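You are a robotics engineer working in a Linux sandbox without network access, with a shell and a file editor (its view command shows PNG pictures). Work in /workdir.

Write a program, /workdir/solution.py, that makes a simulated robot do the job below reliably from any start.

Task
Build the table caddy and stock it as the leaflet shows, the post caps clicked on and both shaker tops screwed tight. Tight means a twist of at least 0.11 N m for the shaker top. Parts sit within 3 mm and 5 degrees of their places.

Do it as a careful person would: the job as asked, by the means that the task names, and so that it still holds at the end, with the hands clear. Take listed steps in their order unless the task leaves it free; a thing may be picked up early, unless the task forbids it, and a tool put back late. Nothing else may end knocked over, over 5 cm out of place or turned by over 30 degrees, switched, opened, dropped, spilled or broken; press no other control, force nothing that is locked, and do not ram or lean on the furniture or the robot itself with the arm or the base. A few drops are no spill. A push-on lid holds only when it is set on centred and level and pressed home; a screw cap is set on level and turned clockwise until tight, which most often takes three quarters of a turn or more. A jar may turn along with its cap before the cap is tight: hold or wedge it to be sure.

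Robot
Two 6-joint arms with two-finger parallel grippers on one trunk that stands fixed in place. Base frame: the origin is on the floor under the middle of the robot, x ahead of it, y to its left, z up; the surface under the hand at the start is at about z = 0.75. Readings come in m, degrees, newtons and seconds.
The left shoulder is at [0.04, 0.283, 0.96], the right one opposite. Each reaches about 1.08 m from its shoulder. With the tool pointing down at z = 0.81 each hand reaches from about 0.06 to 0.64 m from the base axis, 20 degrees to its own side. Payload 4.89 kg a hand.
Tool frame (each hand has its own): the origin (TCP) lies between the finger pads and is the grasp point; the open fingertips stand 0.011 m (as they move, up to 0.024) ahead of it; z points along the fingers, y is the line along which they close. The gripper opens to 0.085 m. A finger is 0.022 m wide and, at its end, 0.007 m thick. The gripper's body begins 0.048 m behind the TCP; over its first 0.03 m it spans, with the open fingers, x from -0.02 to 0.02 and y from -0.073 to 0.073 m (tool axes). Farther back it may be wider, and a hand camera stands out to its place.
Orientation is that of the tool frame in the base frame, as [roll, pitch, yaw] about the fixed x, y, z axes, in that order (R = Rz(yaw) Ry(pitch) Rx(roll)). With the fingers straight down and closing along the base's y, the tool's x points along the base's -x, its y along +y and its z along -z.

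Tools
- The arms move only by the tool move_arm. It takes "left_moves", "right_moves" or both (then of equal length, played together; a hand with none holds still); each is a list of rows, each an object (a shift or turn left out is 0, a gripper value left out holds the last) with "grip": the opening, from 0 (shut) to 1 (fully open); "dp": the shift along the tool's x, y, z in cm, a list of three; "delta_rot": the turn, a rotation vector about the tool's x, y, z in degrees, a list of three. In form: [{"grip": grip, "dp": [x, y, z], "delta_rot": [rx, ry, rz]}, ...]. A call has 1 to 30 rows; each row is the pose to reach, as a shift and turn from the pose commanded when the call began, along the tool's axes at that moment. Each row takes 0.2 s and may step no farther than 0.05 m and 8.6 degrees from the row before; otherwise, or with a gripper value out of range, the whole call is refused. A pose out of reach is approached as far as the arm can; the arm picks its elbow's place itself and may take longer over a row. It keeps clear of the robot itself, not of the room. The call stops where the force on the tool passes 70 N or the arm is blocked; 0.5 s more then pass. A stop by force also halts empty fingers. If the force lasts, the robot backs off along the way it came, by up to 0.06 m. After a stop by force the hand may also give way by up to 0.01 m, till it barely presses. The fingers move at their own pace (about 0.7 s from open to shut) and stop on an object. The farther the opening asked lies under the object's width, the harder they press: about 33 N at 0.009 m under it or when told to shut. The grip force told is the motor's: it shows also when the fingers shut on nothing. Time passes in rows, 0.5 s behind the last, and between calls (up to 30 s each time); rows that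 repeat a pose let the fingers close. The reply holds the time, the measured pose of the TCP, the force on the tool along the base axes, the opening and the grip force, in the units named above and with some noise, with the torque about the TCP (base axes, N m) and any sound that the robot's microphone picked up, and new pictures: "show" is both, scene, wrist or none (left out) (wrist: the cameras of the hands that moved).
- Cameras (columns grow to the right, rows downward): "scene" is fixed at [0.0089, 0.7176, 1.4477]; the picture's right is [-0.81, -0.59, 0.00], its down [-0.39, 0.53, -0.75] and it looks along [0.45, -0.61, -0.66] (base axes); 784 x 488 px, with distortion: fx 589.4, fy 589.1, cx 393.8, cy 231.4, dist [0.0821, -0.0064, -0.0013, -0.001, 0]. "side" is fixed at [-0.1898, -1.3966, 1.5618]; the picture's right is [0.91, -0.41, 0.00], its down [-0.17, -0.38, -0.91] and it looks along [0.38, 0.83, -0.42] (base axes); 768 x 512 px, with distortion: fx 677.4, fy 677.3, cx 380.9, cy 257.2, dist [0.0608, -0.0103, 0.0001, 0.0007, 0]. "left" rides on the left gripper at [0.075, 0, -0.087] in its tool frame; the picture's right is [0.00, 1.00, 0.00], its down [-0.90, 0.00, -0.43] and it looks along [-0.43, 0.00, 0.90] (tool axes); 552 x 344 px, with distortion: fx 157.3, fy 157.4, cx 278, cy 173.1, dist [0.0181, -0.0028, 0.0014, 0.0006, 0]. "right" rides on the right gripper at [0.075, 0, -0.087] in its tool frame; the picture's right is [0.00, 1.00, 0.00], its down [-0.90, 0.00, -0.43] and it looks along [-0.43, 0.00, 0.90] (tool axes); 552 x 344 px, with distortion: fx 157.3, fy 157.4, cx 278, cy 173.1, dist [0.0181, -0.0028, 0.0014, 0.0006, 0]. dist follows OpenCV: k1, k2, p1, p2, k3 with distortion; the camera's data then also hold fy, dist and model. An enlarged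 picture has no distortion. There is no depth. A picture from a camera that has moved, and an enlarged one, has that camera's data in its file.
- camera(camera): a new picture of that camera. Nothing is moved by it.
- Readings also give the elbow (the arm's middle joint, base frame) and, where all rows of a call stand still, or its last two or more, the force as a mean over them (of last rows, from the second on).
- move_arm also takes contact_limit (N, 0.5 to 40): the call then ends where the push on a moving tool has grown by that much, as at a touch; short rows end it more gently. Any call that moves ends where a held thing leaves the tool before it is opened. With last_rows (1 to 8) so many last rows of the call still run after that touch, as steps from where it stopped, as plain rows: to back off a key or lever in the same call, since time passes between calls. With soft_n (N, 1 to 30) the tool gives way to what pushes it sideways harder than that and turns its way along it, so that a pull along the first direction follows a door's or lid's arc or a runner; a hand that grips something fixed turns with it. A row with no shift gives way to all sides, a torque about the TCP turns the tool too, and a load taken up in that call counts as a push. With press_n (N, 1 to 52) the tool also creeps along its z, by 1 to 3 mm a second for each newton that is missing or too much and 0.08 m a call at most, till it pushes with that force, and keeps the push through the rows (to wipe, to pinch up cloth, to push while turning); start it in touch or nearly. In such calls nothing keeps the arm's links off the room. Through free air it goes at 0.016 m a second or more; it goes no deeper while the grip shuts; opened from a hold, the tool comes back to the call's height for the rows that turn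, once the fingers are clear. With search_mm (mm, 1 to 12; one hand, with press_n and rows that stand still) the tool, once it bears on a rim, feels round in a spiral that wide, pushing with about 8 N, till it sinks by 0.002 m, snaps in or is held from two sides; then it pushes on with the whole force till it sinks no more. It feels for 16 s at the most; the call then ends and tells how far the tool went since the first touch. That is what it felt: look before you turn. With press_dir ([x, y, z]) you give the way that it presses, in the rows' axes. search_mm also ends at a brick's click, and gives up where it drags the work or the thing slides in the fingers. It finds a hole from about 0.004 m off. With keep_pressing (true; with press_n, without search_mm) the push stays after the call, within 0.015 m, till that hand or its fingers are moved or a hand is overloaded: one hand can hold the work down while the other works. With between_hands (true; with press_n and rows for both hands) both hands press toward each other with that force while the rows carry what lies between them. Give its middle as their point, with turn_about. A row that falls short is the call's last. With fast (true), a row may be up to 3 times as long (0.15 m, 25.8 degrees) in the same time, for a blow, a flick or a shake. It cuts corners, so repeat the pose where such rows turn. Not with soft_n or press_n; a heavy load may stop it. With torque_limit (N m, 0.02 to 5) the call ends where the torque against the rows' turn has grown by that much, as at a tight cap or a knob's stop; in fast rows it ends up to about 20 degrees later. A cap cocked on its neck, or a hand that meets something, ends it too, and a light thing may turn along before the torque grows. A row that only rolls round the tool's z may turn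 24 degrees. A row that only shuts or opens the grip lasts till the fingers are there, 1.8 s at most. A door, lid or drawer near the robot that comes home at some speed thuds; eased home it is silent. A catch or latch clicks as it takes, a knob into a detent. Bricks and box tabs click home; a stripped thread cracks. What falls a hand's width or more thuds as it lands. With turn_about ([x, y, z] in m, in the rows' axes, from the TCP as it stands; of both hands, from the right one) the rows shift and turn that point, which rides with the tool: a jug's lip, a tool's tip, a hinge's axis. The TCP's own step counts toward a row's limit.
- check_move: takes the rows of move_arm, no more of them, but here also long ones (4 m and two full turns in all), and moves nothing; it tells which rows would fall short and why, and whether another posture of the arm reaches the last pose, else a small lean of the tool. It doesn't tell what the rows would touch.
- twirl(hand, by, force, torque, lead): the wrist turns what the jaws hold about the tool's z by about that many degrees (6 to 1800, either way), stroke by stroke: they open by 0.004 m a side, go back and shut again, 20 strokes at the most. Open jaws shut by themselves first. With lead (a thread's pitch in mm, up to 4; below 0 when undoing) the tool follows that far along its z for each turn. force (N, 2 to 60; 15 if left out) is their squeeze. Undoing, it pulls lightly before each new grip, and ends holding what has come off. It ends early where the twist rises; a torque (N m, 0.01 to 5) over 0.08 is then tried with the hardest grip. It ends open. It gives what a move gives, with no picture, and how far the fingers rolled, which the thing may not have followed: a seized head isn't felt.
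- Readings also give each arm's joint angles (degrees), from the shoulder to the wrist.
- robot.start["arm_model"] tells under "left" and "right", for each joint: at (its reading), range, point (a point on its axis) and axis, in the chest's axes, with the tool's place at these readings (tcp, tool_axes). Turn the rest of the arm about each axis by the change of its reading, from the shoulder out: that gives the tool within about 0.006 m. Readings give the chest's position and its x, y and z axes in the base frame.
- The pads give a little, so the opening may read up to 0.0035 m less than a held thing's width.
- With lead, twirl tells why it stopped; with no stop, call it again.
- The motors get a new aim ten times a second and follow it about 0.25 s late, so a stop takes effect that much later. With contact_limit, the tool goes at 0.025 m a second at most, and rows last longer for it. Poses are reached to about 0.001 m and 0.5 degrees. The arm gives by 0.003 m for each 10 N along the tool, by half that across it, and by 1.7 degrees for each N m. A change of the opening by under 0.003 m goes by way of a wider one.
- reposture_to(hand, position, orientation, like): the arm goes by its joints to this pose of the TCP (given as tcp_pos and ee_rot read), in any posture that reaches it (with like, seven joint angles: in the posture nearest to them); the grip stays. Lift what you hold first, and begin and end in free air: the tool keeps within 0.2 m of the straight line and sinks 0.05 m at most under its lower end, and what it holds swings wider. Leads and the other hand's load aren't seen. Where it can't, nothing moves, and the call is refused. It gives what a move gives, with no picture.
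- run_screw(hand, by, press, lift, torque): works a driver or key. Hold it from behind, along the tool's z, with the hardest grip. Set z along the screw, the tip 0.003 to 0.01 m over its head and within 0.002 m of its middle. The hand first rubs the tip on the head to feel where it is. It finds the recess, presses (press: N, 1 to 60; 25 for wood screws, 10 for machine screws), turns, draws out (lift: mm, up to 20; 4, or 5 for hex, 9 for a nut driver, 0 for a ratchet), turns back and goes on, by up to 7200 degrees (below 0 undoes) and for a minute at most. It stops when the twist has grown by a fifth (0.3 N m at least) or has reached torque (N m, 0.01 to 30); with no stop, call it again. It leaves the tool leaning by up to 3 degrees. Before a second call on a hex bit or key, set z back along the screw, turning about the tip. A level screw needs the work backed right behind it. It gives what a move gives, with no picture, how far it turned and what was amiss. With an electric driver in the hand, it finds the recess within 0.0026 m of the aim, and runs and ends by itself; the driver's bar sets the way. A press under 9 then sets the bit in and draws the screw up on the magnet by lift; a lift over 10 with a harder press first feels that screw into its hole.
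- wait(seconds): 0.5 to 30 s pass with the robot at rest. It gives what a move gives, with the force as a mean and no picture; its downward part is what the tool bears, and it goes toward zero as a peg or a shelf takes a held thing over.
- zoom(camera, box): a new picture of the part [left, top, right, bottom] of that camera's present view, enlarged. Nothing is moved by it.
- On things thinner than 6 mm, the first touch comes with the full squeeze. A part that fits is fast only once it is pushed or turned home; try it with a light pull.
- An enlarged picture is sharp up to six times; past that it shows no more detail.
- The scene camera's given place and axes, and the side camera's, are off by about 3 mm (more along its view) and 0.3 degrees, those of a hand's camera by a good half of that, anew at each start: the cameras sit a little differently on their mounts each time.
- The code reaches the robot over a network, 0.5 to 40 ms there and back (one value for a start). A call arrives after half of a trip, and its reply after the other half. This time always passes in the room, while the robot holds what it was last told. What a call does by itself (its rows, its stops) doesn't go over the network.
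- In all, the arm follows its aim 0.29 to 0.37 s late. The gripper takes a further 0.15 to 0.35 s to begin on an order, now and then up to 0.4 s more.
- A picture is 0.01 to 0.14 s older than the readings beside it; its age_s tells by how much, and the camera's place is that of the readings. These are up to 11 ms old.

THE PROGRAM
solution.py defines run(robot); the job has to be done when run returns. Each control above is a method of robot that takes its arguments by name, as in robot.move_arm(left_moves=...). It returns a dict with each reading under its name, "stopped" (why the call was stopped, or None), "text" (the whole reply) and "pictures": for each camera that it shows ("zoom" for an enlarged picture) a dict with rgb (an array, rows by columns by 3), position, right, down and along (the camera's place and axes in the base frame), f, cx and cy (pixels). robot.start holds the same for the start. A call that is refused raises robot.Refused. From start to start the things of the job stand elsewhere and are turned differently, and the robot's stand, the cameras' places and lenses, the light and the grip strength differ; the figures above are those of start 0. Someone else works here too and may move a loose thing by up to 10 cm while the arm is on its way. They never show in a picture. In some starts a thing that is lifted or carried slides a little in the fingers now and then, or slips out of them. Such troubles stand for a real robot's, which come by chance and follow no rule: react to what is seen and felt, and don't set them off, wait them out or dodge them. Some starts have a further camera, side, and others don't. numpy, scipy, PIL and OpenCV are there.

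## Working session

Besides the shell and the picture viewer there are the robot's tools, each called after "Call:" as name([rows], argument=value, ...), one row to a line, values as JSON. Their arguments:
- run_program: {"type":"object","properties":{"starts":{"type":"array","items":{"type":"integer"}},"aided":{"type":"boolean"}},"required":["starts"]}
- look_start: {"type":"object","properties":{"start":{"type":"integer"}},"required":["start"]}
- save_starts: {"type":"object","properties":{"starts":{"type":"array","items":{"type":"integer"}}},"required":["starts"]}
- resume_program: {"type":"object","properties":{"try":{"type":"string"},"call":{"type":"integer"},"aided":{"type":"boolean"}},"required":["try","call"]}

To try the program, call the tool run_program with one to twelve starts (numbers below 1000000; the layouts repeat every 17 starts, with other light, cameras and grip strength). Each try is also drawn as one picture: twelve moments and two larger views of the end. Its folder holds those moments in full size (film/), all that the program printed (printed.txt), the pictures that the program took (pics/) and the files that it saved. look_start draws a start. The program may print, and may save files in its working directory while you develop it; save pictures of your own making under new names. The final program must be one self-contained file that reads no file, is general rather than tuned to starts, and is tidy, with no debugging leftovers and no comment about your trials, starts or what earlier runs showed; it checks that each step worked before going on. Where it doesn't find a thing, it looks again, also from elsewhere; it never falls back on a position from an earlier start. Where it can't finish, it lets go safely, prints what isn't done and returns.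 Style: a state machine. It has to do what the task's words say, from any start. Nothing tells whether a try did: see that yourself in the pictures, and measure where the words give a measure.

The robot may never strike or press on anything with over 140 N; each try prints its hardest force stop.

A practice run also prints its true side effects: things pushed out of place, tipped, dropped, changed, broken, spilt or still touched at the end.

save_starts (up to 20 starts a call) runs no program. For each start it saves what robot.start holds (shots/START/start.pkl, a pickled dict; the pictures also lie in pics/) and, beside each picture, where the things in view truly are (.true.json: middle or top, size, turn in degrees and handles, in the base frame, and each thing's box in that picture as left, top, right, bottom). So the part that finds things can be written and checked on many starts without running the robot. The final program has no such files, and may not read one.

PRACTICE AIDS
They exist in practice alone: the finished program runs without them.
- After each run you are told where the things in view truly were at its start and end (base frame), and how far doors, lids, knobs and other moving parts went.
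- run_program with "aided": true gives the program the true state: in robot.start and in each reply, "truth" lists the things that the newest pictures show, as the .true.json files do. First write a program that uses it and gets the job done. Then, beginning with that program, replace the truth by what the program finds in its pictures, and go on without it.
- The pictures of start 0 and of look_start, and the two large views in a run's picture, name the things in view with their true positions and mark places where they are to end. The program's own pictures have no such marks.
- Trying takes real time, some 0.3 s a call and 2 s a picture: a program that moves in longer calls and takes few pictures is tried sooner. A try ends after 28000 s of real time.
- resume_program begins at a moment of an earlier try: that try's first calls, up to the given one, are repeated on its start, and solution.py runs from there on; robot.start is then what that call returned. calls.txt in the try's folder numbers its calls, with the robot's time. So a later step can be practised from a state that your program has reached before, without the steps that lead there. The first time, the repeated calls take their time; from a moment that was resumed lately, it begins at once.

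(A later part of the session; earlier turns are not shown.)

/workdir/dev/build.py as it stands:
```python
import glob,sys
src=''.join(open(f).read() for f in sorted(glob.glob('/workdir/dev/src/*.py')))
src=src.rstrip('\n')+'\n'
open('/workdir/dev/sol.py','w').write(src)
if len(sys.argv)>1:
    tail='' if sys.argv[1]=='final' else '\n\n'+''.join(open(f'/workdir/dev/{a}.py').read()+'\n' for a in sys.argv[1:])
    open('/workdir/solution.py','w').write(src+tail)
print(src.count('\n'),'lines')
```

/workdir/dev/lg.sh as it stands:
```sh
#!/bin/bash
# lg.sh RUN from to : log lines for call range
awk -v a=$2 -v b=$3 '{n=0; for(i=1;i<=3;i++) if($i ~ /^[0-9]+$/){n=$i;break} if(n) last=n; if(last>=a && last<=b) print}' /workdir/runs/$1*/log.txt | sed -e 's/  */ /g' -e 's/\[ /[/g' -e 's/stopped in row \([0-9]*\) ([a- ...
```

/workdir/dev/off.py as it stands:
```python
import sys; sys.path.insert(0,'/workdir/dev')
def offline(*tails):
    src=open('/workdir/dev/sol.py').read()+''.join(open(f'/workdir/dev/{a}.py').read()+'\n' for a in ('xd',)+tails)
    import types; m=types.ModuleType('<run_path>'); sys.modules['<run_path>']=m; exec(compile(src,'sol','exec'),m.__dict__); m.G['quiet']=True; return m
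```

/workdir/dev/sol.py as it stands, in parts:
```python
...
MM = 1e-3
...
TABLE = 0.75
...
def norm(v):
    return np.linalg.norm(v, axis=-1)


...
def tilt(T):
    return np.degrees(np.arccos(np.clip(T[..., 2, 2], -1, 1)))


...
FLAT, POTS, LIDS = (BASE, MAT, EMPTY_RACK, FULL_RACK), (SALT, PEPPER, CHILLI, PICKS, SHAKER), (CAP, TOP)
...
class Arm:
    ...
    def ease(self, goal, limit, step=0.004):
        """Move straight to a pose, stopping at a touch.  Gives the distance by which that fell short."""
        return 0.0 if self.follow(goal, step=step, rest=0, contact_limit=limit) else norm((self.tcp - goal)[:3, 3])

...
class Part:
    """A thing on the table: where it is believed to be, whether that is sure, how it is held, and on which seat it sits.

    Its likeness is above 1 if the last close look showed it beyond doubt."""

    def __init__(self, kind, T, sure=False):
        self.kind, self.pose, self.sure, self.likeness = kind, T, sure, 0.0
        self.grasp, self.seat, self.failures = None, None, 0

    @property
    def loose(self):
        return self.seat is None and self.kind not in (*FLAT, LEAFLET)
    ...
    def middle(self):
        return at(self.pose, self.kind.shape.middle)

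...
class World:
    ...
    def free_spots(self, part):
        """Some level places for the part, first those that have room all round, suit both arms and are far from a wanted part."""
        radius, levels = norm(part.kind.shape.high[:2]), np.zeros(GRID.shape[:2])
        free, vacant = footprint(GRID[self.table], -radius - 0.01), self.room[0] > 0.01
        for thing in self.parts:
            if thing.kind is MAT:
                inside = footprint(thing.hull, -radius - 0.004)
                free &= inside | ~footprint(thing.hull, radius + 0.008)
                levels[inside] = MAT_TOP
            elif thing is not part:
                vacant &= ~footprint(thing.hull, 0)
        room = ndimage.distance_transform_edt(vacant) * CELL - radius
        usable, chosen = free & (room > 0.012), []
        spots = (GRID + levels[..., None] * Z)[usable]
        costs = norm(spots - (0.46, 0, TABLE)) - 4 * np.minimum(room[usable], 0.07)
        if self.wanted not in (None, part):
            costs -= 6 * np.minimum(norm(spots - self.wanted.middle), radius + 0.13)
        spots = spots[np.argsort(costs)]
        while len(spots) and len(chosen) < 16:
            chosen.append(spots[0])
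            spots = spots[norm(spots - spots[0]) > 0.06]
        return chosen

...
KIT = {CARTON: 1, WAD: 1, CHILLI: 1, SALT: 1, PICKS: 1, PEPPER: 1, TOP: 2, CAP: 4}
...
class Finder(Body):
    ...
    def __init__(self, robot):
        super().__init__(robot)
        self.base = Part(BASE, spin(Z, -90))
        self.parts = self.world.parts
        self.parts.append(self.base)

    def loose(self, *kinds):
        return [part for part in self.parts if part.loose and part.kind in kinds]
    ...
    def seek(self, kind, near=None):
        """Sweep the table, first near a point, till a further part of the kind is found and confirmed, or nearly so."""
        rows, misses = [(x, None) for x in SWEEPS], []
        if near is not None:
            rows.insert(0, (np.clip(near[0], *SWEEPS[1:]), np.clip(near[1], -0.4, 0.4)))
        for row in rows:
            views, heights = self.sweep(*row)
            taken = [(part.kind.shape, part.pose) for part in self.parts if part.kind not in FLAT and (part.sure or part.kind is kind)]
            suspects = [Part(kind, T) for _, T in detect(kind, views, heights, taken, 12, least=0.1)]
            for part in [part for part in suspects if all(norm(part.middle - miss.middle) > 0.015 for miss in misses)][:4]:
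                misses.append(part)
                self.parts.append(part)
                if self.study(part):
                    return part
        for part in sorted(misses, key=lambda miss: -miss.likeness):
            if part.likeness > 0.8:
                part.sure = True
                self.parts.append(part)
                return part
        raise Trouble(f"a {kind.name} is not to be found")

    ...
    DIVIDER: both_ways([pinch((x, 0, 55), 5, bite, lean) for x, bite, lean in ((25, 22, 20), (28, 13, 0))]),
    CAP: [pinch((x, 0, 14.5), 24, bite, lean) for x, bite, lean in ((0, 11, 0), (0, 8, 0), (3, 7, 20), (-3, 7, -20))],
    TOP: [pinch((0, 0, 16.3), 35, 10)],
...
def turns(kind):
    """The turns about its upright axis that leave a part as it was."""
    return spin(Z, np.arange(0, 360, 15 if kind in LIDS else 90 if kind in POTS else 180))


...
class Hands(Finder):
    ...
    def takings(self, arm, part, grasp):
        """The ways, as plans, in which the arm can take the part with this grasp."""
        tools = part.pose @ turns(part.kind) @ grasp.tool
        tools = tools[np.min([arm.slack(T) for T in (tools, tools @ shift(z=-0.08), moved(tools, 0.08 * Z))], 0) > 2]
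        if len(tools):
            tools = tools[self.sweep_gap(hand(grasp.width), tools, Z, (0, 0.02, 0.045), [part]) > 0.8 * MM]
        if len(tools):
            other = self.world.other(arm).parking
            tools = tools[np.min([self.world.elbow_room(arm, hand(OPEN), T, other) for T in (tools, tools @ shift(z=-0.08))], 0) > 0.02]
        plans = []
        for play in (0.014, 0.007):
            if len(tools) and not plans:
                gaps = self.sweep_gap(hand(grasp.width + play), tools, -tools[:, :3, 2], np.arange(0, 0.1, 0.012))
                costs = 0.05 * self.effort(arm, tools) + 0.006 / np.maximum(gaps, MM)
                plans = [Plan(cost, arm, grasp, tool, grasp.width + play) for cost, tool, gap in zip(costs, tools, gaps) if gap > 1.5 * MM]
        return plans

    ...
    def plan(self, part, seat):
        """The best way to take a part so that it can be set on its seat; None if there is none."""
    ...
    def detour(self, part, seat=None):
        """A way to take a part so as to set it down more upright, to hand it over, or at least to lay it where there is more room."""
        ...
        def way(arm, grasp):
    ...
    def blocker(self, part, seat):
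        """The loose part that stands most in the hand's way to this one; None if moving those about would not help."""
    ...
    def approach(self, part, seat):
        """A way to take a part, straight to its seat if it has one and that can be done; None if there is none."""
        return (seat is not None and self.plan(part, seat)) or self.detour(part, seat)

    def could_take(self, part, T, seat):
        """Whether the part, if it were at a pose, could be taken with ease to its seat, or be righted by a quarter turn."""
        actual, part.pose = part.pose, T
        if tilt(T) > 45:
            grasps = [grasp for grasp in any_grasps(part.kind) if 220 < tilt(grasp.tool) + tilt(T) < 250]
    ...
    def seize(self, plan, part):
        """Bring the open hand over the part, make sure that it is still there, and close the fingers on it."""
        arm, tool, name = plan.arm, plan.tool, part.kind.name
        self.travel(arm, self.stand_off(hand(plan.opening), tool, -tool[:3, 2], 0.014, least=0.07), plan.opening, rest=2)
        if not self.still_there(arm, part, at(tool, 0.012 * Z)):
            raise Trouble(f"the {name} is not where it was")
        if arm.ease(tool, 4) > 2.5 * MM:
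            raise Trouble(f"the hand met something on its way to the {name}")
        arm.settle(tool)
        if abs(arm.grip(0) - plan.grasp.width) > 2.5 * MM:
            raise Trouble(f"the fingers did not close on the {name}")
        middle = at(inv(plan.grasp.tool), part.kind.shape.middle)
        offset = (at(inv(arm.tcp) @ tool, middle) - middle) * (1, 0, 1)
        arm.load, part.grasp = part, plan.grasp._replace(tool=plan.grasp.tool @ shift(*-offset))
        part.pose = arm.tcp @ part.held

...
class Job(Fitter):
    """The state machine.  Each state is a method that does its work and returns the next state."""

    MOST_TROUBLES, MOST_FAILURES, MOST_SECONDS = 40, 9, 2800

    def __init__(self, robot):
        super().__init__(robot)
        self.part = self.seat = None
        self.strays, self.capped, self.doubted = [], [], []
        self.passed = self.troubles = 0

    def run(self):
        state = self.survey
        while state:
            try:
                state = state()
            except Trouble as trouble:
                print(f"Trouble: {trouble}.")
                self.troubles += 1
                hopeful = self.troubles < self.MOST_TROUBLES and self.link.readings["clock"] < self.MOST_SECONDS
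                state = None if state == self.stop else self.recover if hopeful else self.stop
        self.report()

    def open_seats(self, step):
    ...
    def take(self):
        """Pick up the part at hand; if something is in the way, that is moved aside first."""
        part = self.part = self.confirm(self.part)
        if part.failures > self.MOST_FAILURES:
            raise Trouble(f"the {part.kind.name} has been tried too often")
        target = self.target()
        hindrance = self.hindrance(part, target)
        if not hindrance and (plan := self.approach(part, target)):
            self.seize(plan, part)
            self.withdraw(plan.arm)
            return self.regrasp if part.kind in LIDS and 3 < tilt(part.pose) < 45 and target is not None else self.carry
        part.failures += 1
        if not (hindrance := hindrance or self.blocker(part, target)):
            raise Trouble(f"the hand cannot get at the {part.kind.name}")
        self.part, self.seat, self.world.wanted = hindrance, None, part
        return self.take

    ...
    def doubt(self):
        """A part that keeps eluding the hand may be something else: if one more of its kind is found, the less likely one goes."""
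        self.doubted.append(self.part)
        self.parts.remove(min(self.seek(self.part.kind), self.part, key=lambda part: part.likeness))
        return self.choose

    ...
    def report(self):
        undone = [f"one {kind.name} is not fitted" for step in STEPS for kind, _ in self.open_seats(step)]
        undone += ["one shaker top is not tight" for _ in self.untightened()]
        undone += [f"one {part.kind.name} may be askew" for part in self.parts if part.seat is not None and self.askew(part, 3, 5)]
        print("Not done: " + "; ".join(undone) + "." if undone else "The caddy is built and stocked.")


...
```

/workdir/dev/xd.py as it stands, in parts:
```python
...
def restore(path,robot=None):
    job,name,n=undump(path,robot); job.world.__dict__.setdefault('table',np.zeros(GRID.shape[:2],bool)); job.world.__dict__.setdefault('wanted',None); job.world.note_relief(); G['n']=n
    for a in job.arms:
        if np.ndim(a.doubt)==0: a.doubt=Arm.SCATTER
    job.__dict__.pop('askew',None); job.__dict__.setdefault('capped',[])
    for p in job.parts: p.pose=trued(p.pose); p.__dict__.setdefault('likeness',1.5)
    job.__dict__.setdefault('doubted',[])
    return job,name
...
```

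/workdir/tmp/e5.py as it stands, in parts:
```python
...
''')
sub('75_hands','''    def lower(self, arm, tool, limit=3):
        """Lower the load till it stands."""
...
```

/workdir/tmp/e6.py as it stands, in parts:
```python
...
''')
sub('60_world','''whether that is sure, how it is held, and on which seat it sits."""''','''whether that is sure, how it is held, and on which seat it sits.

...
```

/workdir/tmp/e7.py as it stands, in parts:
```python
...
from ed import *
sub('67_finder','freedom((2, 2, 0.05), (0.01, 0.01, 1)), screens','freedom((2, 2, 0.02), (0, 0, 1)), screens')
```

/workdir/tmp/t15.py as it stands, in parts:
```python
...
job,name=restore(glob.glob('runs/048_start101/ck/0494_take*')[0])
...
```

View /workdir/tmp/a.png

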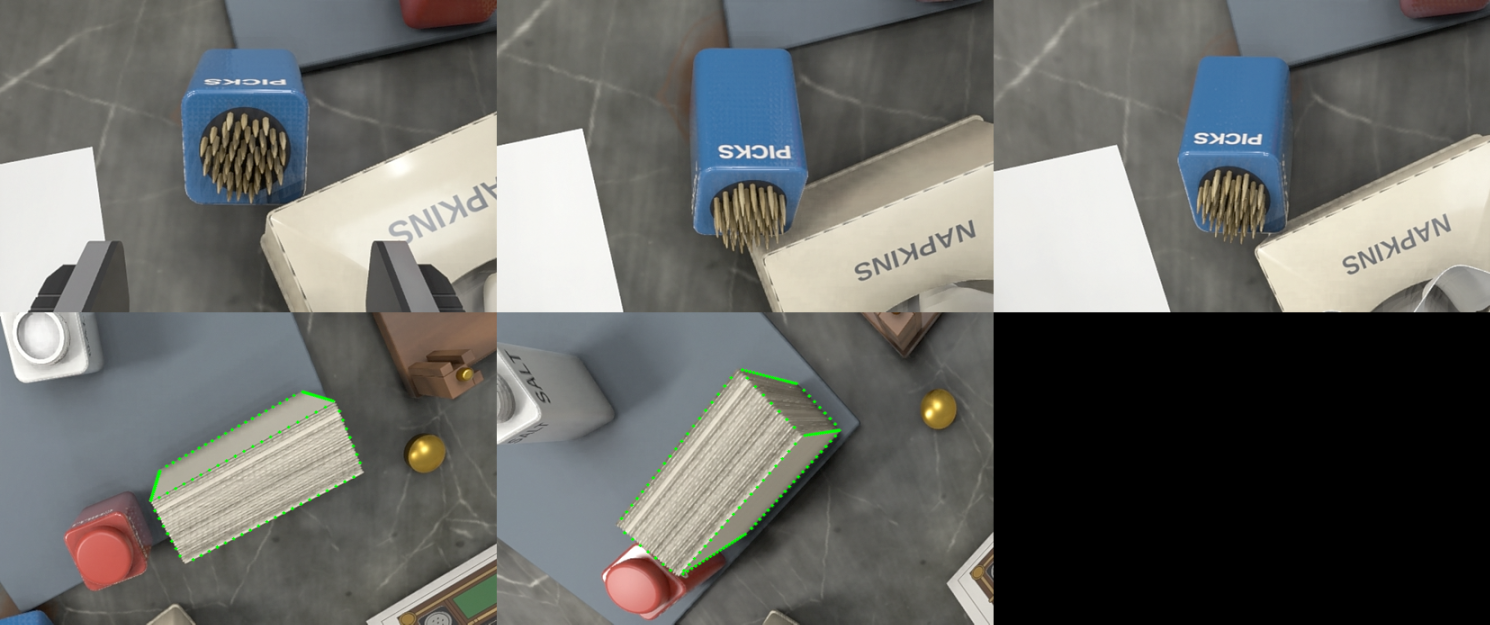

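```bash
cd /workdir; grep -n "hardest at 70" runs/049_start104/log.txt | head -1 | cut -c1-60; n=$(grep "hardest at 70" runs/049_start104/log.txt | head -1 | awk '{print $1}'); dev/lg.sh 049_start104 $((n-14)) $((n+14)) 230; cat tmp/t11.out
```

```text
445:    461 715.5 r 1 w0  False [ 496.9 -338.1  786.4] err [
 > 447 study CAP sup 0.82 n 148 d=(-9.2 27.1 -64.8) r=(114.4 138.6 -0.2) (444.0 156.8 764.3) yaw 122.5 tilt 180.0 col 0.87
 > seize post cap left cost 3.0 open 38 tool (447.8 173.8 776.3) yaw -102.4 tilt 135.0 grasp (-17.4 0.0 -12.0) yaw 0.0 tilt 45.0
 448 677.4 l 13 w38 True [458.7 221.9 826.5] err [0.3 -0.2 0.6] [-0.1 0.1 -0. ] F=[0. -0.2 1.1] M=[0.02 -0.03 0.04] w=38.1 
 > 449 still_there CAP sup 0.80 n 77 d=(-0.4 -0.3 -0.1) r=(0.0 -0.0 -0.5) (444.0 156.2 764.4) yaw 123.0 tilt 180.0 
 450 681.7 l 18 contact=4 True [447.7 173.6 776.2] err [-0.1 -0.2 -0.1] [-0.1 0.1 0.1] F=[1.1 1. 0.2] M=[0. 0. 0.02] w=38.1 
 451 683.2 l 1 w0 True [447.7 173.6 776.2] err [-0. -0.1 -0.1] [-0.1 0.1 0.1] F=[-0.8 0.3 -0.2] M=[0.01 0. 0.04] w=23.7 
 452 686.1 l 11 True [448.2 173.3 890.2] err [0.5 -0.4 -0.1] [-0.1 0.1 0.1] F=[-0.1 -0.1 -0.2] M=[-0.01 0.05 -0.03] w=23.7 
== 452 carry 686s real 714 cpu 91 post cap
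 > 453 refit_load CAP sup 0.83 n 44 d=(0.1 0.1 -0.1) r=(0.0 5.7 -0.0) (444.4 156.4 878.5) yaw -102.4 tilt 174.2 
 454 700.1 l 18 True [402.5 278.1 801.3] err [0.8 0. -0.7] [0.1 -0.1 0. ] F=[0.6 0.1 -0.9] M=[0.01 0. -0.01] w=23.7 
 455 702.4 l 7 contact=3 False [401.9 277.7 777.8] err [0.2 -0.4 2.3] [0. -0.2 -0.1] F=[0.2 1. 1.7] M=[-0.02 0.02 0.03] w=23.7 STOP7 touch
 456 703.7 l 1 w29 True [401.9 277.7 777.8] err [0. 0. 0.] [0. 0. 0.] F=[0.4 -0.1 -0.6] M=[0.02 -0.01 0.03] w=28.5 
 457 706.2 l 9 True [366.6 217.5 834.7] err [-0.3 0.1 0. ] [-0. -0. 0.] F=[0.2 0. 0.3] M=[-0.05 -0.01 0.03] w=28.5 
== 457 choose 706s real 738 cpu 101 post cap
== 457 take 706s real 738 cpu 101 post cap
 > seize post cap right cost 4.5 open 38 tool (496.7 -336.6 780.7) yaw -103.5 tilt 160.0 grasp (-8.9 0.0 30.6) yaw 180.0 tilt 160.0
 458 709.8 r 12 w38 True [490.8 -360.5 846.5] err [-0.4 -0.6 -0. ] [0.1 0.3 -0. ] F=[0.1 -0.5 0.5] M=[-0.02 -0.04 0.02] w=38.7 
 > 459 still_there CAP sup 0.82 n 63 d=(0.2 -0.2 -0.0) r=(-0.0 0.0 -0.1) (499.0 -328.1 750.1) yaw 16.4 tilt 0.0 
 460 714.1 r 18 contact=4 True [497.3 -337.1 781.5] err [0.6 -0.5 0.8] [0.1 0.3 -0.1] F=[0.4 0.2 0.4] M=[0. 0.03 0.02] w=38.7 
 461 715.5 r 1 w0 False [496.9 -338.1 786.4] err [0.2 -1.4 5.5] [0.4 -0.2 -0. ] F=[-0.9 -0.1 2.1] M=[0.02 0. 0.01] w=0.0 stops so far: 1, the hardest at 70 N | STOP1 the force on the tool passed its limit at 70 N (the readings are
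!! 461 Trouble: the fingers did not close on the post cap.
== 461 recover 716s real 744 cpu 102 post cap
 462 716.8 l 1 w34 True [366.7 217.5 834.7] err [-0. 0.1 0. ] [0. 0. 0.] F=[-0.4 -0.1 -0.9] M=[0. -0.01 0.01] w=34.3 stops so far: 1, the hardest at 70 N
 463 718.0 l 2 True [366.7 217.5 834.7] err [-0. 0.1 0. ] [0. 0. 0.] F=[-0.1 0.3 -0.5] M=[-0.03 0.01 0. ] w=34.3 stops so far: 1, the hardest at 70 N
 464 719.5 r 1 w6 True [497. -338.3 785.9] err [0.1 -0.2 -0.5] [0. 0. 0.] F=[-0.4 -1. 1.3] M=[0.03 0.03 0.01] w=5.9 stops so far: 1, the hardest at 70 N
 465 721.1 r 4 True [494.5 -347.5 813.5] err [0. 0.8 -1. ] [0. -0. 0.] F=[-0.5 0.1 -1.6] M=[0.02 0. -0.04] w=5.9 stops so far: 1, the hardest at 70 N
== 465 take 721s real 748 cpu 102 post cap
 466 723.1 r 6 True [500.7 -309.5 932. ] err [0. -0.9 0.3] [0.3 -0. -0.1] F=[0.2 -0.7 0.1] M=[0.04 0. -0.02] w=5.9 stops so far: 1, the hardest at 70 N
 468 724.9 r 5 True [507.7 -210. 931.4] err [-0.6 0.3 -0.3] [-0.2 -0.1 -0.1] F=[0.1 -0.4 -0.3] M=[0.02 0.01 -0.04] w=5.9 stops so far: 1, the hardest at 70 N
 > 469 study CAP sup 0.82 n 125 d=(3.7 5.5 -0.3) r=(-0.0 -0.0 -105.1) (500.7 -321.6 749.8) yaw -88.5 tilt 0.0 col 0.87
 > seize post cap right cost 4.3 open 38 tool (498.2 -313.1 780.4) yaw -73.5 tilt 160.0 grasp (8.9 0.0 30.6) yaw 180.0 tilt 160.0
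 470 727.7 r 5 w38 True [490.5 -290.1 847.1] err [-0.9 0.1 0.9] [-0.2 -0. -0.2] F=[-0.6 0.9 0.9] M=[0.02 -0.01 -0.02] w=37.9 stops so far: 1, the hardest at 70 N
 > 471 still_there CAP sup 0.95 n 37 d=(0.0 0.1 -0.0) r=(0.0 -0.0 -0.0) (500.8 -321.7 749.8) yaw -88.5 tilt 0.0 
 472 732.0 r 18 contact=4 True [499. -313. 780.] err [0.8 0.1 -0.4] [-0.1 -0. -0.2] F=[0.7 0.1 1.2] M=[0. 0. -0.03] w=37.9 stops so far: 1, the hardest at 70 N
 473 733.5 r 1 w0 True [499. -313. 780.] err [0.6 0.1 -0.3] [-0.1 -0. -0.1] F=[0. 0.3 0.2] M=[-0.01 -0.01 0.02] w=23.0 stops so far: 1, the hardest at 70 N
 474 735.5 r 6 True [499.1 -313.1 827.9] err [0.7 0. -0.4] [-0.1 -0. -0.1] F=[0.2 0.6 -0.3] M=[-0.03 -0.03 -0.02] w=23.0 stops so far: 1, the hardest at 70 N
== 474 carry 736s real 760 cpu 103 post cap
 475 741.5 r 23 True [645.8 291.8 896.7] err [-0.8 -0.1 1.6] [-0. -0. 0.2] F=[0.3 -0.5 -0.1] M=[-0.05 0.01 -0.02] w=23.0 stops so far: 1, the hardest at 70 N
== 475 fit 742s real 765 cpu 104 post cap
```

```bash
cd /workdir; dev/lg.sh 049_start114 212 262 170; dev/lg.sh 049_start118 285 306 170
```

```text
 212 300.6 l 6 w19 True [461.4 288.8 883.2] err [-0.2 2.9 0.6] [0. 0. -0.2] F=[-0.2 0. -0.3] M=[-0.02 -0.03 -0.02] w=18.8 
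 > 213 still_there END sup 0.87 n 109 d=(0.2 -0.0 0.1) r=(-0.1 -0.0 -0.1) (461.8 286.0 757.2) yaw -8.9 tilt 0.1 
 214 304.9 l 18 contact=4 True [462.4 286.2 813.2] err [0.8 0.2 0.6] [0.1 0.1 -0.2] F=[0.6 -0.4 -0.1] M=[-0.02 0. 0.02] w=18.8 
 215 306.4 l 1 w0 True [462.4 286.2 813.1] err [0.7 0.1 0.4] [0. 0.1 -0.2] F=[0.3 0.7 0.6] M=[-0.05 -0.03 0.01] w=4.8 
 216 308.9 l 9 True [460.3 285.2 904.1] err [-1.4 -0.9 1.4] [0. 0.1 -0.2] F=[-0.6 -0.5 -0.9] M=[-0.03 0.02 -0.01] w=4.8 
== 216 carry 309s real 394 cpu 62 end board
 217 313.3 l 17 True [417. 101.8 916.1] err [0.1 -0.4 2.4] [0.1 -0.1 0.1] F=[0.5 0.6 0.7] M=[-0.01 0. -0.01] w=4.8 
== 217 fit 313s real 398 cpu 63 end board
 218 317.4 r 15 True [744.7 -107.9 1063.6] err [4.7 6.1 -1.3] [-0. -0.1 0.2] F=[-1.2 -0.8 -0.6] M=[0. 0.04 0.02] w=85.1 
 > 220 match_caddy BASE sup 0.62 n 1073 d=(-0.4 0.5 -0.1) r=(-0.0 -0.0 -0.1) (531.3 103.0 749.6) yaw -179.8 tilt 0.0 
 > 222 refit_load END sup 0.64 n 86 d=(0.5 -0.5 0.6) r=(-0.2 -0.5 0.1) (416.6 102.1 860.8) yaw -89.5 tilt 0.4 
 223 319.2 l 2 True [417.8 101. 914.9] err [0.7 -1. 0.9] [0. 0.3 0. ] F=[-0.2 0.5 -0.9] M=[0.03 0.01 0. ] w=4.8 
 224 321.5 l 8 contact=4 True [418.2 103.2 882.4] err [1.2 0.1 -0.7] [0.2 0.1 0. ] F=[-0.2 -0.6 -0.3] M=[0.02 0.01 -0.01] w=4.8 
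 225 322.4 l 1 True [418.2 103.2 881.2] err [1.2 0.1 -0.8] [0.2 0.1 0. ] F=[-0.1 0.2 0.3] M=[-0.02 -0.01 -0.02] w=4.8 
 226 323.2 l 1 True [417.2 103.1 881.1] err [0.2 -0. 0.2] [-0.2 -0.1 0. ] F=[0.4 -0.1 -0.1] M=[0.03 -0.03 -0.02] w=4.8 
 227 324.5 l 3 True [417. 104.2 880.2] err [-0. 1.1 0.4] [-0.2 -0.1 0. ] F=[-0.6 -0.7 0. ] M=[-0.01 -0.01 0.02] w=4.8 
 228 325.8 l 3 True [417.3 102.9 879.1] err [0.3 -0.2 0.4] [0.2 0.1 0. ] F=[-0.3 0.1 0.2] M=[0.02 -0.04 0.04] w=4.8 
 229 327.1 l 3 True [416.2 102.6 878.1] err [-0.8 -0.5 0.5] [0.2 0.1 0. ] F=[0.3 0. -0.4] M=[-0.02 -0.02 -0.01] w=4.8 
 230 328.4 l 3 True [416.4 104. 875.9] err [-0.6 0.9 -0.6] [-0.2 0.2 -0.1] F=[0.8 -0.2 0.2] M=[0.01 -0.05 0. ] w=4.8 
 231 329.7 l 3 True [416.8 103.3 875.2] err [-0.2 0.2 -0.2] [-0.2 0.2 -0.1] F=[-0.4 -0.7 0. ] M=[0. -0.02 0.01] w=4.8 
 232 331.0 l 3 True [417.6 103.6 874. ] err [0.6 0.5 -0.3] [-0.2 0.2 0. ] F=[-0.3 -0.1 -0.8] M=[-0.05 0.02 0.05] w=4.8 
 233 332.3 l 3 True [417.4 102.6 873.2] err [0.4 -0.5 -0. ] [0.1 -0.1 0. ] F=[-1.4 1.3 0.7] M=[0.05 0.13 0.05] w=4.8 
 234 333.6 l 3 True [417.4 103. 872.1] err [0.4 -0.1 -0. ] [0.1 -0.1 0. ] F=[-0.5 -0.3 0. ] M=[0. 0.04 0.02] w=4.8 
 235 334.5 l 1 True [416.7 102.4 871.2] err [-0.4 0.4 0.1] [-0.1 0.2 0. ] F=[0.7 -0.2 -0.5] M=[0. -0.01 0.01] w=4.8 
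 236 337.2 l 13 contact=6 False [416.1 102.9 838.2] err [-1. 0.9 17.9] [-0.1 0.2 0. ] F=[-0.5 -0.5 -0.7] M=[0.01 0. 0. ] w=4.8 STOP11 touch
!! 236 Trouble: the end board does not go down to its place.
== 236 recover 337s real 424 cpu 64 end board
 237 338.1 l 1 w0 True [416. 103. 838.] err [-0.1 0.1 -0.2] [0. 0. 0.] F=[0. -0.9 0.1] M=[0. 0.04 0.02] w=4.8 
 238 340.4 l 8 True [416.6 102.8 910.7] err [0.5 -0.1 0.5] [-0. 0. -0.] F=[-0.7 -0.3 0.2] M=[0.01 -0.03 0. ] w=4.8 
 239 341.3 r 1 w85 True [744.2 -108.5 1063.8] err [3.8 4.8 -0.9] [-0. -0.1 0.1] F=[0.2 0.1 0.3] M=[-0.02 -0.02 0.02] w=85.1 
 240 342.4 r 2 True [744.2 -108.5 1063.8] err [3.8 4.8 -0.9] [-0. -0.1 0.1] F=[-0.7 0.8 0.7] M=[-0.01 0.03 -0.02] w=85.1 
== 240 carry 342s real 429 cpu 64 end board
 241 344.8 l 7 True [418. 101.1 913.1] err [0.9 -0.9 0.3] [0. -0.3 0. ] F=[-0.5 -0.7 -0.3] M=[0.01 0. 0.03] w=4.8 
== 241 fit 345s real 431 cpu 64 end board
 242 346.2 r 3 True [744.6 -109.4 1062.6] err [4.1 5.1 -1.2] [-0. -0.1 0.2] F=[0. -0.2 -0.1] M=[-0.01 -0.03 0. ] w=85.1 
 > 244 match_caddy BASE sup 0.63 n 1071 d=(1.3 -0.5 -0.0) r=(0.0 0.0 0.0) (530.0 103.4 749.6) yaw -179.8 tilt 0.0 
 > 246 refit_load END sup 0.72 n 88 d=(-0.1 0.3 0.3) r=(0.0 0.0 0.1) (418.8 101.7 858.3) yaw -89.7 tilt 0.3 
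 247 348.0 l 2 True [416. 101.4 913.1] err [0.4 -1. 0.3] [0.1 -0.4 0.1] F=[-0.4 0.4 0.2] M=[0. -0.02 0. ] w=4.8 
 248 350.3 l 8 contact=4 True [417.1 102.1 883.2] err [1.5 -1.4 0.2] [0.2 -0.1 0.1] F=[0.3 0.5 -0.3] M=[0.01 0.02 0.01] w=4.8 
 249 351.2 l 1 True [416.8 103.2 882.3] err [1.2 -0.3 0.4] [0.2 -0.1 0.1] F=[0. 0.1 -0.4] M=[-0.01 -0.01 -0.02] w=4.8 
 250 352.1 l 1 True [416. 102.7 880.5] err [0.4 -0.8 -0.3] [0.2 -0.1 0.1] F=[0. -0.1 0.2] M=[0.02 0. 0.02] w=4.8 
 251 353.4 l 3 True [414.9 103.6 880.5] err [-0.7 0.1 0.8] [0.2 -0.1 0.1] F=[0.4 -0.3 -0.3] M=[-0.02 0.01 0.01] w=4.8 
 252 354.6 l 3 True [415.2 103. 878.5] err [-0.4 -0.5 -0.1] [-0.2 -0.2 -0.3] F=[0.3 0. -0.2] M=[-0.05 0. -0.03] w=4.8 
 253 355.9 l 3 True [415.2 103. 878.6] err [-0.4 -0.5 1.1] [-0.2 -0.2 -0.3] F=[0.1 -0.4 -0.5] M=[0.03 0.01 -0.01] w=4.8 
 254 357.2 l 3 True [414.9 104. 876.4] err [-0.7 0.5 -0. ] [-0.2 -0.2 -0.2] F=[1. 0.6 -0.9] M=[0.02 0.01 0.03] w=4.8 
 255 358.5 l 3 True [415.6 104.2 874.5] err [-0. 0.7 -0.8] [0.2 0.2 0.1] F=[0. 0. -0.4] M=[-0.01 0.01 0.01] w=4.8 
 256 359.8 l 3 True [415.7 104.2 874.6] err [0.1 0.7 0.4] [0.2 0.2 0.1] F=[-0.2 -0.4 -1. ] M=[-0.01 -0.03 0.01] w=4.8 
 257 361.1 l 3 True [416. 102.9 873.6] err [0.4 -0.6 0.5] [0.2 0.2 0.1] F=[-0.5 0.2 -0.4] M=[0.01 0.02 -0.01] w=4.8 
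 258 362.4 l 3 True [415.8 103.4 871.8] err [0.2 -0.1 -0.2] [-0.2 -0.4 0.1] F=[-0.1 -0.2 -0.6] M=[0.01 0.04 0.05] w=4.8 
 259 363.3 l 1 True [416.2 102. 871. ] err [0.6 -0.4 0. ] [0.1 0. 0.2] F=[0.6 1. 0.7] M=[0.04 -0.02 0.02] w=4.8 
 260 366.8 l 13 contact=6 False [416.2 103. 823.3] err [0.6 0.6 3.1] [-0.1 0.1 0.2] F=[0. -0.4 -0.5] M=[-0.03 0.03 0.03] w=4.8 STOP13 touch
 261 368.3 l 1 w10 True [417.1 102.9 823.1] err [0.9 -0.1 -0.2] [0.1 -0. -0.5] F=[0.2 0.2 0.4] M=[-0.03 0.02 0.02] w=10.1 
 262 370.5 l 7 True [416.1 102.8 888.9] err [-0.1 0.1 -0.4] [0.1 -0. -0.5] F=[-1. -0.2 -0.2] M=[-0.02 0.02 0. ] w=10.1 
== 262 choose 370s real 457 cpu 65 end board
== 262 take 370s real 457 cpu 65 end board
 285 421.1 l 9 True [462.1 249.8 912.9] err [-0.9 0.7 -1.1] [0. -0.2 -0. ] F=[-0.2 0.1 -0.6] M=[-0.02 -0.03 0.01] w=5.0 
== 285 fit 421s real 508 cpu 82 end board
 286 422.5 r 3 True [682.2 11.8 1085.3] err [-0.7 0.7 -1.9] [0.1 0.2 -0.1] F=[-0.3 -0.2 -0.5] M=[-0.01 0.04 -0.01] w=85.3 
 > 288 match_caddy BASE sup 0.71 n 1151 d=(0.4 0.0 -0.0) r=(-0.0 -0.0 -0.1) (466.4 134.7 749.8) yaw -88.1 tilt 0.0 
 > 290 refit_load END sup 0.80 n 148 d=(0.5 0.1 -0.8) r=(-0.2 -0.1 -0.1) (462.3 249.9 855.9) yaw 1.8 tilt 0.4 
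 291 424.3 l 2 True [463. 249. 912.7] err [0.2 0.6 -1.1] [0.2 -0.1 -0.1] F=[-0.4 -0.1 -0.7] M=[-0.01 -0.01 0.03] w=5.0 
 292 426.6 l 8 contact=4 True [462. 248. 885.6] err [0.4 -0.3 0.4] [0. -0.1 -0.1] F=[-0.4 -0.3 0.2] M=[0.01 0.02 -0.02] w=5.0 
 293 427.4 l 1 True [462.3 248.1 884.4] err [0.7 -0.2 0.3] [0. -0. -0.1] F=[0.2 -0.7 -1.5] M=[-0.02 0.01 0.02] w=5.0 
 294 428.3 l 1 True [461.4 247.4 883.3] err [-0.2 -0.9 0.3] [0. -0. -0.1] F=[0.2 0. -0.2] M=[0.01 0.03 0. ] w=5.0 
 295 429.6 l 3 True [462.2 248. 882.2] err [0.6 -0.3 0.3] [0. -0. -0.1] F=[-0.3 0. -0.4] M=[0.02 0. 0.03] w=5.0 
 296 430.9 l 3 True [461.5 248.5 880.4] err [-0.1 0.2 -0.4] [0. -0. 0.4] F=[-0.4 -0.2 0.8] M=[0. -0.01 -0.03] w=5.0 
 297 432.1 l 3 True [461.6 248.8 879.3] err [0. 0.5 -0.4] [0. -0. -0.1] F=[0.3 0.6 -0.3] M=[0. 0.05 0. ] w=5.0 
 298 433.4 l 3 True [461.6 248.8 879.3] err [0. 0.5 0.7] [0. -0. -0.1] F=[0. -0.3 -0.4] M=[0.01 0.01 0. ] w=5.0 
 299 434.7 l 3 True [461.5 248.8 877.3] err [-0.1 0.5 -0.2] [0. -0. -0.1] F=[-0.2 -0.8 -0.3] M=[-0.01 -0.03 0.02] w=5.0 
 300 436.0 l 3 True [461.4 249. 876.3] err [-0.2 0.7 -0.1] [0.1 -0.1 0.4] F=[0.1 1.3 0.5] M=[0.03 0.01 -0.05] w=5.0 
 301 437.3 l 3 True [461.9 248.8 874.8] err [0.3 0.5 -0.5] [0.1 -0. 0.3] F=[-1. 2.1 0.1] M=[0.02 0.06 -0.05] w=5.3 
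 302 438.6 l 3 True [462. 248.9 873.7] err [0.4 0.6 -0.5] [0.1 -0. -0.2] F=[0.3 0.3 -0.1] M=[0. -0.01 -0.03] w=4.8 
 303 439.4 l 1 True [462.6 248.2 872.7] err [-0.2 -0.2 -0.4] [0.2 -0.1 -0.1] F=[-0.3 1.5 -0.6] M=[0.09 -0.03 0.03] w=4.8 
 304 441.8 l 13 contact=6 False [463.1 247.4 847.8] err [0.3 -1. 25.5] [0.1 0.1 -0.1] F=[0.4 0.2 -1.2] M=[0.02 -0.01 0.01] w=4.8 STOP9 touch
!! 304 Trouble: the end board does not go down to its place.
== 304 recover 442s real 527 cpu 82 end board
 305 442.6 l 1 w0 True [463.3 247.3 848. ] err [0.2 -0.1 0.2] [0.1 0. -0. ] F=[-0.7 3.1 0.2] M=[0.08 0.06 -0.03] w=4.8 
 306 444.8 l 7 True [462.8 247.9 913.6] err [-0.3 0.5 -0.2] [-0. -0. 0.] F=[-0.1 -0.6 -0.2] M=[0. -0.01 0.02] w=4.8 
```

```bash
cd /workdir; cat tmp/t11.out; python3 - <<'E'
import sys; sys.path.insert(0,'dev'); from ed import *
sub('70_grasp','(3, 7, 20), (-3, 7, -20)','(3.5, 9, 20), (-3.5, 9, -20)')
sub('60_world','''    Its likeness is above 1 if the last close look showed it beyond doubt."""''','''    Its likeness is above 1 if the last close look showed it beyond doubt.  Its snags are the tool poses that could not be reached."""''')
sub('60_world','''        self.grasp, self.seat, self.failures = None, None, 0
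''','''        self.grasp, self.seat, self.failures, self.snags = None, None, 0, []
''')
sub('75_hands','''        tools = part.pose @ turns(part.kind) @ grasp.tool
        tools = tools[np.min(''','''        tools = part.pose @ turns(part.kind) @ grasp.tool
        for snag in part.snags:
            tools = tools[(norm((tools - snag)[:, :3, 3]) > 0.016) | (np.abs(tools[:, :3, 1] @ snag[:3, 1]) < 0.94)]
        tools = tools[np.min(''')
sub('75_hands','''        if arm.ease(tool, 4) > 2.5 * MM:
            raise''','''        if arm.ease(tool, 4) > 2.5 * MM:
            part.snags += [tool] * (part.kind in KIT)
            raise''')
sub('75_hands','''        """A way to take a part, straight to its seat if it has one and that can be done; None if there is none."""
        return (seat is not None and self.plan(part, seat)) or self.detour(part, seat)
''','''        """A way to take a part, straight to its seat if it has one and that can be done; None if there is none.

        A pot that leans steeply has something at its shoulder, and is rather taken by its middle."""
        steep = part.kind in POTS and tilt(part.pose) > 25
        ways = [self.detour] if seat is None else [self.detour, self.plan] if steep else [self.plan, self.detour]
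        return next(filter(None, (way(part, seat) for way in ways)), None)
''')
sub('90_job','''        if not (hindrance := hindrance or self.blocker(part, target)):
            raise''','''        if not (hindrance := hindrance or self.blocker(part, target)):
            part.snags.clear()
            raise''')
sub('67_finder','''        self.parts.append(self.base)
''','''        self.parts.append(self.base)
        self.fruitless = collections.Counter()
''')
sub('67_finder','''        for part in sorted(misses, key''','''        self.fruitless[kind] += 1
        for part in sorted(misses, key''')
sub('90_job','''    MOST_TROUBLES, MOST_FAILURES, MOST_SECONDS = 40, 9, 2800''','''    MOST_TROUBLES, MOST_FAILURES, MOST_SEARCHES, MOST_SECONDS = 40, 9, 3, 3200''')
sub('90_job','''                hopeful = self.troubles < self.MOST_TROUBLES and self.link.readings["clock"] < self.MOST_SECONDS
                state = None if state == self.stop else self.recover if hopeful else self.stop
        self.report()
''','''                state = None if state == self.stop else self.recover if self.hopeful() else self.stop
        self.report()

    def hopeful(self):
        return (self.troubles < self.MOST_TROUBLES and self.link.readings["clock"] < self.MOST_SECONDS
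                and all(searches < self.MOST_SEARCHES for searches in self.fruitless.values()))
''')
sub('60_world','''        costs = norm(spots - (0.46, 0, TABLE)) - 4 * np.minimum(room[usable], 0.07)''','''        costs = norm(spots - (0.5, 0, TABLE)) + 0.7 * norm(spots - part.middle) - 4 * np.minimum(room[usable], 0.07)''')
sub('60_world','first those that have room all round, suit both arms and are far from a wanted part.','first those that have room all round, are near, suit both arms and leave a wanted part free.')
E
python3 - <<'E'
s=open('/workdir/dev/xd.py').read()
s=s.replace("p.__dict__.setdefault('likeness',1.5)","p.__dict__.setdefault('likeness',1.5); p.__dict__.setdefault('snags',[])").replace("    job.__dict__.setdefault('doubted',[])","    job.__dict__.setdefault('doubted',[]); job.__dict__.setdefault('fruitless',collections.Counter())")
open('/workdir/dev/xd.py','w').write(s)
E
python3 dev/build.py; cat tmp/t15.py; cat dev/fake.py | head -70; ps aux | grep t11 | head -2
```

```text
2363 lines
import sys,glob; sys.path.insert(0,'dev')
from off import offline
m=offline(); globals().update({k:v for k,v in m.__dict__.items() if not k.startswith('__') and k!='print'})
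job,name=restore(glob.glob('runs/048_start101/ck/0494_take*')[0])
W=job.world; part=job.part; seat=job.target()
part.pose=shift(.479,-.081,.758+.0145)@spin(X,180); part.sure=True
print([ (p.kind.name,(p.middle*1e3).round()) for p in job.parts if p.loose or p.kind is MAT])
spots=W.free_spots(part); print(np.array(spots))
shape=part.kind.shape
rest=spin(X,90)@shift(*-shape.middle); rests=spin(Z,np.arange(0,360,30))@moved(rest,-apply(rest,shape.hull)[:,2].min()*Z)
for gi,grasp in enumerate(any_grasps(CAP)):
    t=tilt(part.pose@grasp.tool)
    if t<126: continue
    tk=[len(job.takings(a,part,grasp)) for a in job.arms]
    tools=rests@max(turns(part.kind)@grasp.tool,key=lambda T:tilt(rest@T).round())
    body=hand(grasp.width+.008); drop=max(2.5*MM-apply(tools[0],body[0][0].hull)[:,2].min(),0)
    s='%d tilt %.0f -> %.0f takings %s drop %.1f cam %.0f |'%(gi,t,tilt(tools[0]),tk,drop*1e3,apply(tools[0],PALM.hull)[:,2].min()*1e3)
    if tilt(tools[0])>120:
      for arm in job.arms:
        for spot in spots[:4]:
            there=moved(tools,spot+drop*Z)
            a=np.min([arm.slack(T) for T in (there,moved(there,.1*Z))],0)>8; b=arm.slack(there@shift(z=-.08))>8
            c=job.sweep_gap(body,there,Z,(0,.03,.06),[part])>1.5*MM; d=W.elbow_room(arm,hand(OPEN),there,W.other(arm).parking)>.02
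            s+=' %d%d%d%d=%d'%(a.sum(),(a&b).sum(),c.sum(),d.sum(),(a&b&c&d).sum())
        s+=' |'
    print(s)
import os,sys,pickle,time,types,traceback; sys.path.insert(0,'/workdir/dev')
import numpy as np
from off import offline
m=offline(); globals().update({k:v for k,v in m.__dict__.items() if not k.startswith('__') and k!='print'})
VERB=len(sys.argv)>2
m.log=(lambda *a:print(*a) if a[0]!='   ' and a[0]!=' >' else None) if VERB else (lambda *a:None)
import dv
class Fake:
    def __init__(s):
        s.start=pickle.load(open('/workdir/shots/0/start.pkl','rb')); s.r={k:v for k,v in s.start.items() if k not in('pictures',)}; s.job=None; s.zooms=0; s.on={}
    def move_arm(s,left_moves=None,right_moves=None,**o):
        n='left' if left_moves else 'right'; rows=left_moves or right_moves; a=getattr(s.job,n); T0=a.tcp; prev=T0
        assert len(rows)<=30
        for r in rows:
            T=T0@pose(rotation(np.radians(r['delta_rot'])),np.array(r['dp'])/100)
            assert norm((T-prev)[:3,3])<=.05 and (angle_between(T,prev)<8.6 or (angle_between(T,prev)<24 and T[:3,2]@prev[:3,2]>.9999)),(rel(prev,T)); prev=T
            if a.slack(T)<-.5: print('   SLACK',n,a.slack(T),desc(T))
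            if 'grip' in r: s.r[n+'_gripper_width']=r['grip']*.085 or s.on.get(n,0)
        s.r[n+'_tcp_pos']=T[:3,3]; s.r[n+'_ee_rot']=Rotation.from_matrix(T[:3,:3]).as_euler('xyz',degrees=True)
        s.r['clock']+=.5+.2*len(rows); return {**s.r,'stopped':None,'text':'heard: snap' if o.get('contact_limit',0)>20 else ''}
def zoom(self,arm,box): self.link.robot.zooms+=1; return types.SimpleNamespace(eye=at(arm.tcp,CAMERA[:3,3]))
m.Body.zoom=zoom
m.fit=lambda sh,T,*a,**k:Fit(T,.8,99,0); m.best_fit=lambda sh,T,*a,**k:Fit(T[0],.8,99,0); m.identify=m.fit; m.colouring=lambda *a:1; m.breed=lambda k,P,*a,**kw:(1,P[0])
_s=m.Hands.seize
def seize(self,plan,part):
    self.link.robot.on[plan.arm.name]=plan.grasp.width; S.append('%s:%s%.0f'%(part.kind.name.split()[-2:][0][:4],plan.arm.name[0],plan.cost)); _s(self,plan,part)
m.Hands.seize=seize
m.Fitter.set_on_neck=lambda self,arm,tool:arm.follow(moved(tool,5*MM*Z))
_st=m.Fitter.stroke
def stroke(self,arm,d,*a):
    S.append('arc%.0f'%d); _st(self,arm,d,*a); return True
m.Fitter.stroke=stroke
_pd=m.Hands.put_down
def put_down(self,arm,tool):
    p=arm.load; _pd(self,arm,tool); p.pose=level(p.kind.shape,moved(p.pose,-.001*Z))
m.Hands.put_down=put_down
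_g=m.Body.go_to_see
def gts(self,*a):
    r=_g(self,*a)
    if r is None: S.append('NOVIEW-'+sys._getframe(1).f_code.co_name)
    return r
m.Body.go_to_see=gts
for L in eval(sys.argv[1]):
    S=[]; t0=time.time(); R=Fake(); job=R.job=m.Job(R); P,H=pickle.load(open(f'/workdir/tmp/world{L}.pkl','rb')); H=np.nan_to_num(H)
    truth=pickle.load(open([d for s,d in dv.DATA.items() if s%17==L][0]+'/truth.pkl','rb'))
    parts=[Part(getattr(m,n),T) for n,T in P]; job.base.pose=min(parts[0].pose,parts[0].pose@spin(Z,180),key=lambda T:angle_between(T,spin(Z,-90))); job.base.sure=True
    for nn,T,ok in dv.truth_poses(truth):
        if nn in('salt','pepper','picks','chilli'):
            k=getattr(m,nn.upper()); p=[p for p in parts if p.kind is k]
            if not p: parts.append(Part(k,T)); p=parts[-1:]
            if norm(p[0].middle-at(T,k.shape.middle))>.01: p[0].pose=T
    for p in parts[1:]:
        if p.kind is TOP and tilt(p.pose)>90: p.pose=turned(p.pose,np.pi*p.pose[:3,0],p.middle)
        if p.kind in KIT and tilt(p.pose)<8 or p.kind is CARTON: p.pose=level(p.kind.shape,p.pose)
    for p in parts[1:]:
        if p.kind is CAP and L in(5,14) and tilt(p.pose)>60: p.pose=shift(*p.middle[:2],.75)
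        if p.kind is CAP and L==16 and norm(p.middle[:2]-(.455,-.003))<.01: p.pose=shift(.455,-.0045,.7645)@spin(X,180)
    if 'SKIP' in os.environ:
        for st in STEPS[:int(os.environ['SKIP'])]:
            for k,se in st:
                p=[p for p in parts if p.kind is k and p.seat is None][0]; p.seat=se; p.pose=job.base.pose@se; p.sure=True
                job.passed=int(os.environ['SKIP'])
    job.parts+=parts[1:]; job.world.note_relief(H)
    if 'SKIP' in os.environ:
        for p in parts: p.sure=True
        job.world.note_relief()
    job.survey=lambda:job.choose if 'SKIP' in os.environ else job.count
    def seek(kind,near=None): raise SystemError('seek '+kind.name)
    job.seek=seek
    import signal
agent    11933  0.0  0.0   7696  3236 ?        S    09:23   0:00 timeout 550 python3 tmp/t11.py
```

```bash
cd /workdir; timeout 570 python3 dev/fake.py "[16,2,3,6,11,13]" 2>&1 | cut -c1-420; cat tmp/t11.out; ls runs/049_start115/ck | sed -n '/07[0-4]/p'
```

```text
Trouble: the salt pot cannot be brought to its place.
Not done: one post cap is not fitted; one salt pot is not fitted; one chilli pot is not fitted; one pepper pot is not fitted; one toothpick pot is not fitted; one shaker top is not fitted; one shaker top is not fitted; one sugar carton is not fitted; one napkin wad is not fitted.
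16 long:l3 long:l4 end:l3 end:l3 hand:l3 divi:l3 divi:l3 salt:r1 post:r3 post:r3 post:r3 salt:r1 salt:r1 salt:r1 salt:r1 salt:r1 salt:r1 salt:r1 salt:r1 salt:r1 | 638s sim, 136 zooms, 97 cpu
The caddy is built and stocked.
2 long:l3 long:l4 end:l3 end:l3 hand:l3 divi:l3 divi:l3 post:l3 post:l5 post:l3 post:r3 post:r3 pepp:l4 salt:l6 chil:l6 toot:r4 shak:l4 arc120 shak:r4 arc120 suga:r5 napk:r5 | 821s sim, 174 zooms, 30 cpu
The caddy is built and stocked.
3 long:l3 long:l4 end:l3 end:l3 hand:l3 divi:l3 divi:l3 post:r3 post:l3 post:r3 post:r3 salt:r4 chil:r4 pepp:r4 toot:r4 shak:r4 arc120 shak:r5 shak:r4 arc120 suga:r5 napk:r5 | 837s sim, 175 zooms, 38 cpu
The caddy is built and stocked.
6 long:l3 long:l4 end:l3 end:l3 hand:l3 divi:l4 divi:l3 post:r3 post:r3 post:r3 post:r3 salt:r4 chil:r4 pepp:r4 toot:r4 shak:r4 arc120 shak:r4 shak:r4 arc120 suga:r5 napk:r5 | 828s sim, 175 zooms, 30 cpu
The caddy is built and stocked.
11 long:l3 long:l5 end:l3 end:l3 hand:l3 divi:l3 divi:l3 post:l3 post:l5 post:r3 post:r3 salt:r4 chil:r4 pepp:r4 toot:r4 shak:r4 shak:r4 arc120 shak:r3 arc120 suga:r5 napk:r5 | 803s sim, 175 zooms, 33 cpu
The caddy is built and stocked.
13 long:l3 long:l5 end:l3 end:l3 hand:l3 divi:l4 divi:l3 post:r3 post:r4 post:r3 post:l3 chil:r2 salt:l4 pepp:r4 toot:r4 chil:l6 shak:r4 arc120 shak:r4 arc120 suga:r2 suga:r5 napk:r5 | 850s sim, 179 zooms, 39 cpu
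044_start53/rec/0133_study_CAP_24.pkl old 0.38 t19 new 0.77 t31 d 1.8 z -1.3
044_start53/rec/0254_study_CAP_30.pkl old 0.44 t9 new 0.76 t31 d 4.1 z -1.2
044_start53/rec/0609_study_CAP_80.pkl old 0.59 t28 new 0.83 t32 d 1.0 z -1.5
044_start54/rec/0643_study_TOP_104.pkl old 0.13 t85 new 0.05 t53 d 4.5 z 6.9
044_start57/rec/0085_study_TOP_13.pkl old 0.48 t101 new 0.35 t96 d 4.0 z 0.1
044_start57/rec/0847_study_TOP_112.pkl old 0.44 t102 new 0.40 t81 d 13.1 z 7.1
044_start57/rec/0857_study_TOP_114.pkl old 0.42 t65 new 0.47 t113 d 12.3 z -2.8
044_start57/rec/0867_study_TOP_116.pkl old 0.51 t84 new 0.42 t84 d 0.4 z 1.0
044_start57/rec/0877_study_TOP_118.pkl old 0.47 t83 new 0.48 t83 d 2.3 z 2.5
044_start57/rec/0887_study_TOP_120.pkl old 0.58 t78 new 0.45 t87 d 7.8 z 6.2
044_start57/rec/0897_study_TOP_122.pkl old 0.63 t78 new 0.62 t78 d 0.9 z 6.8
045_start70/rec/0133_study_CAP_24.pkl old 0.33 t19 new 0.75 t31 d 1.6 z -0.6
045_start73/rec/0135_study_CAP_24.pkl old 0.43 t13 new 0.69 t36 d 1.4 z -1.5
045_start73/rec/0527_study_CAP_73.pkl old 0.47 t6 new 0.73 t32 d 73.1 z 72.0
045_start80/rec/0092_study_TOP_14.pkl old 0.46 t169 new 0.76 t19 d 4.8 z -0.2
045_start80/rec/0120_study_CAP_21.pkl old 0.33 t17 new 0.78 t34 d 1.5 z -1.0
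045_start83/rec/0121_study_CAP_21.pkl old 0.45 t9 new 0.80 t30 d 4.0 z -0.5
048_start101/rec/0120_study_CAP_21.pkl old 0.90 t0 new 0.85 t180 d 3.9 z 0.7
048_start101/rec/0498_study_CAP_78.pkl old 0.79 t1 new 0.77 t180 d 3.7 z 8.2
048_start101/rec/0528_study_CAP_82.pkl old 0.73 t1 new 0.71 t180 d 3.9 z 8.3
048_start101/rec/0558_study_CAP_86.pkl old 0.76 t1 new 0.73 t180 d 4.0 z 8.5
048_start101/rec/0588_study_CAP_90.pkl old 0.83 t0 new 0.81 t180 d 3.7 z 8.2
048_start87/rec/0691_study_TOP_111.pkl old 0.33 t84 new 0.32 t96 d 8.1 z 2.2
048_start90/rec/0110_study_CAP_18.pkl old 0.81 t0 new 0.76 t0 d 0.6 z -0.6
048_start93/rec/0419_study_CAP_65.pkl old 0.36 t79 new 0.38 t79 d 5.8 z 1.4
048_start97/rec/0448_study_CAP_67.pkl old 0.85 t2 new 0.73 t180 d 4.4 z 0.3
048_start97/rec/0513_study_CAP_75.pkl old 0.78 t89 new 0.65 t20 d 8.2 z 7.9
048_start97/rec/0574_study_CAP_84.pkl old 0.87 t1 new 0.88 t179 d 3.6 z 0.8
048_start97/rec/0604_study_CAP_88.pkl old 0.70 t1 new 0.67 t180 d 3.9 z 0.2
048_start97/rec/0636_study_CAP_92.pkl old 0.83 t1 new 0.78 t180 d 3.7 z 0.3
048_start97/rec/0666_study_CAP_96.pkl old 0.72 t1 new 0.70 t180 d 3.9 z 0.3
186 0.7758452443666356
0704_choose_1134.2.pkl
0704_take_1134.2.pkl
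0709_recover_1146.2.pkl
0713_take_1151.4.pkl
0739_carry_1194.1.pkl
0740_fit_1201.2.pkl
```

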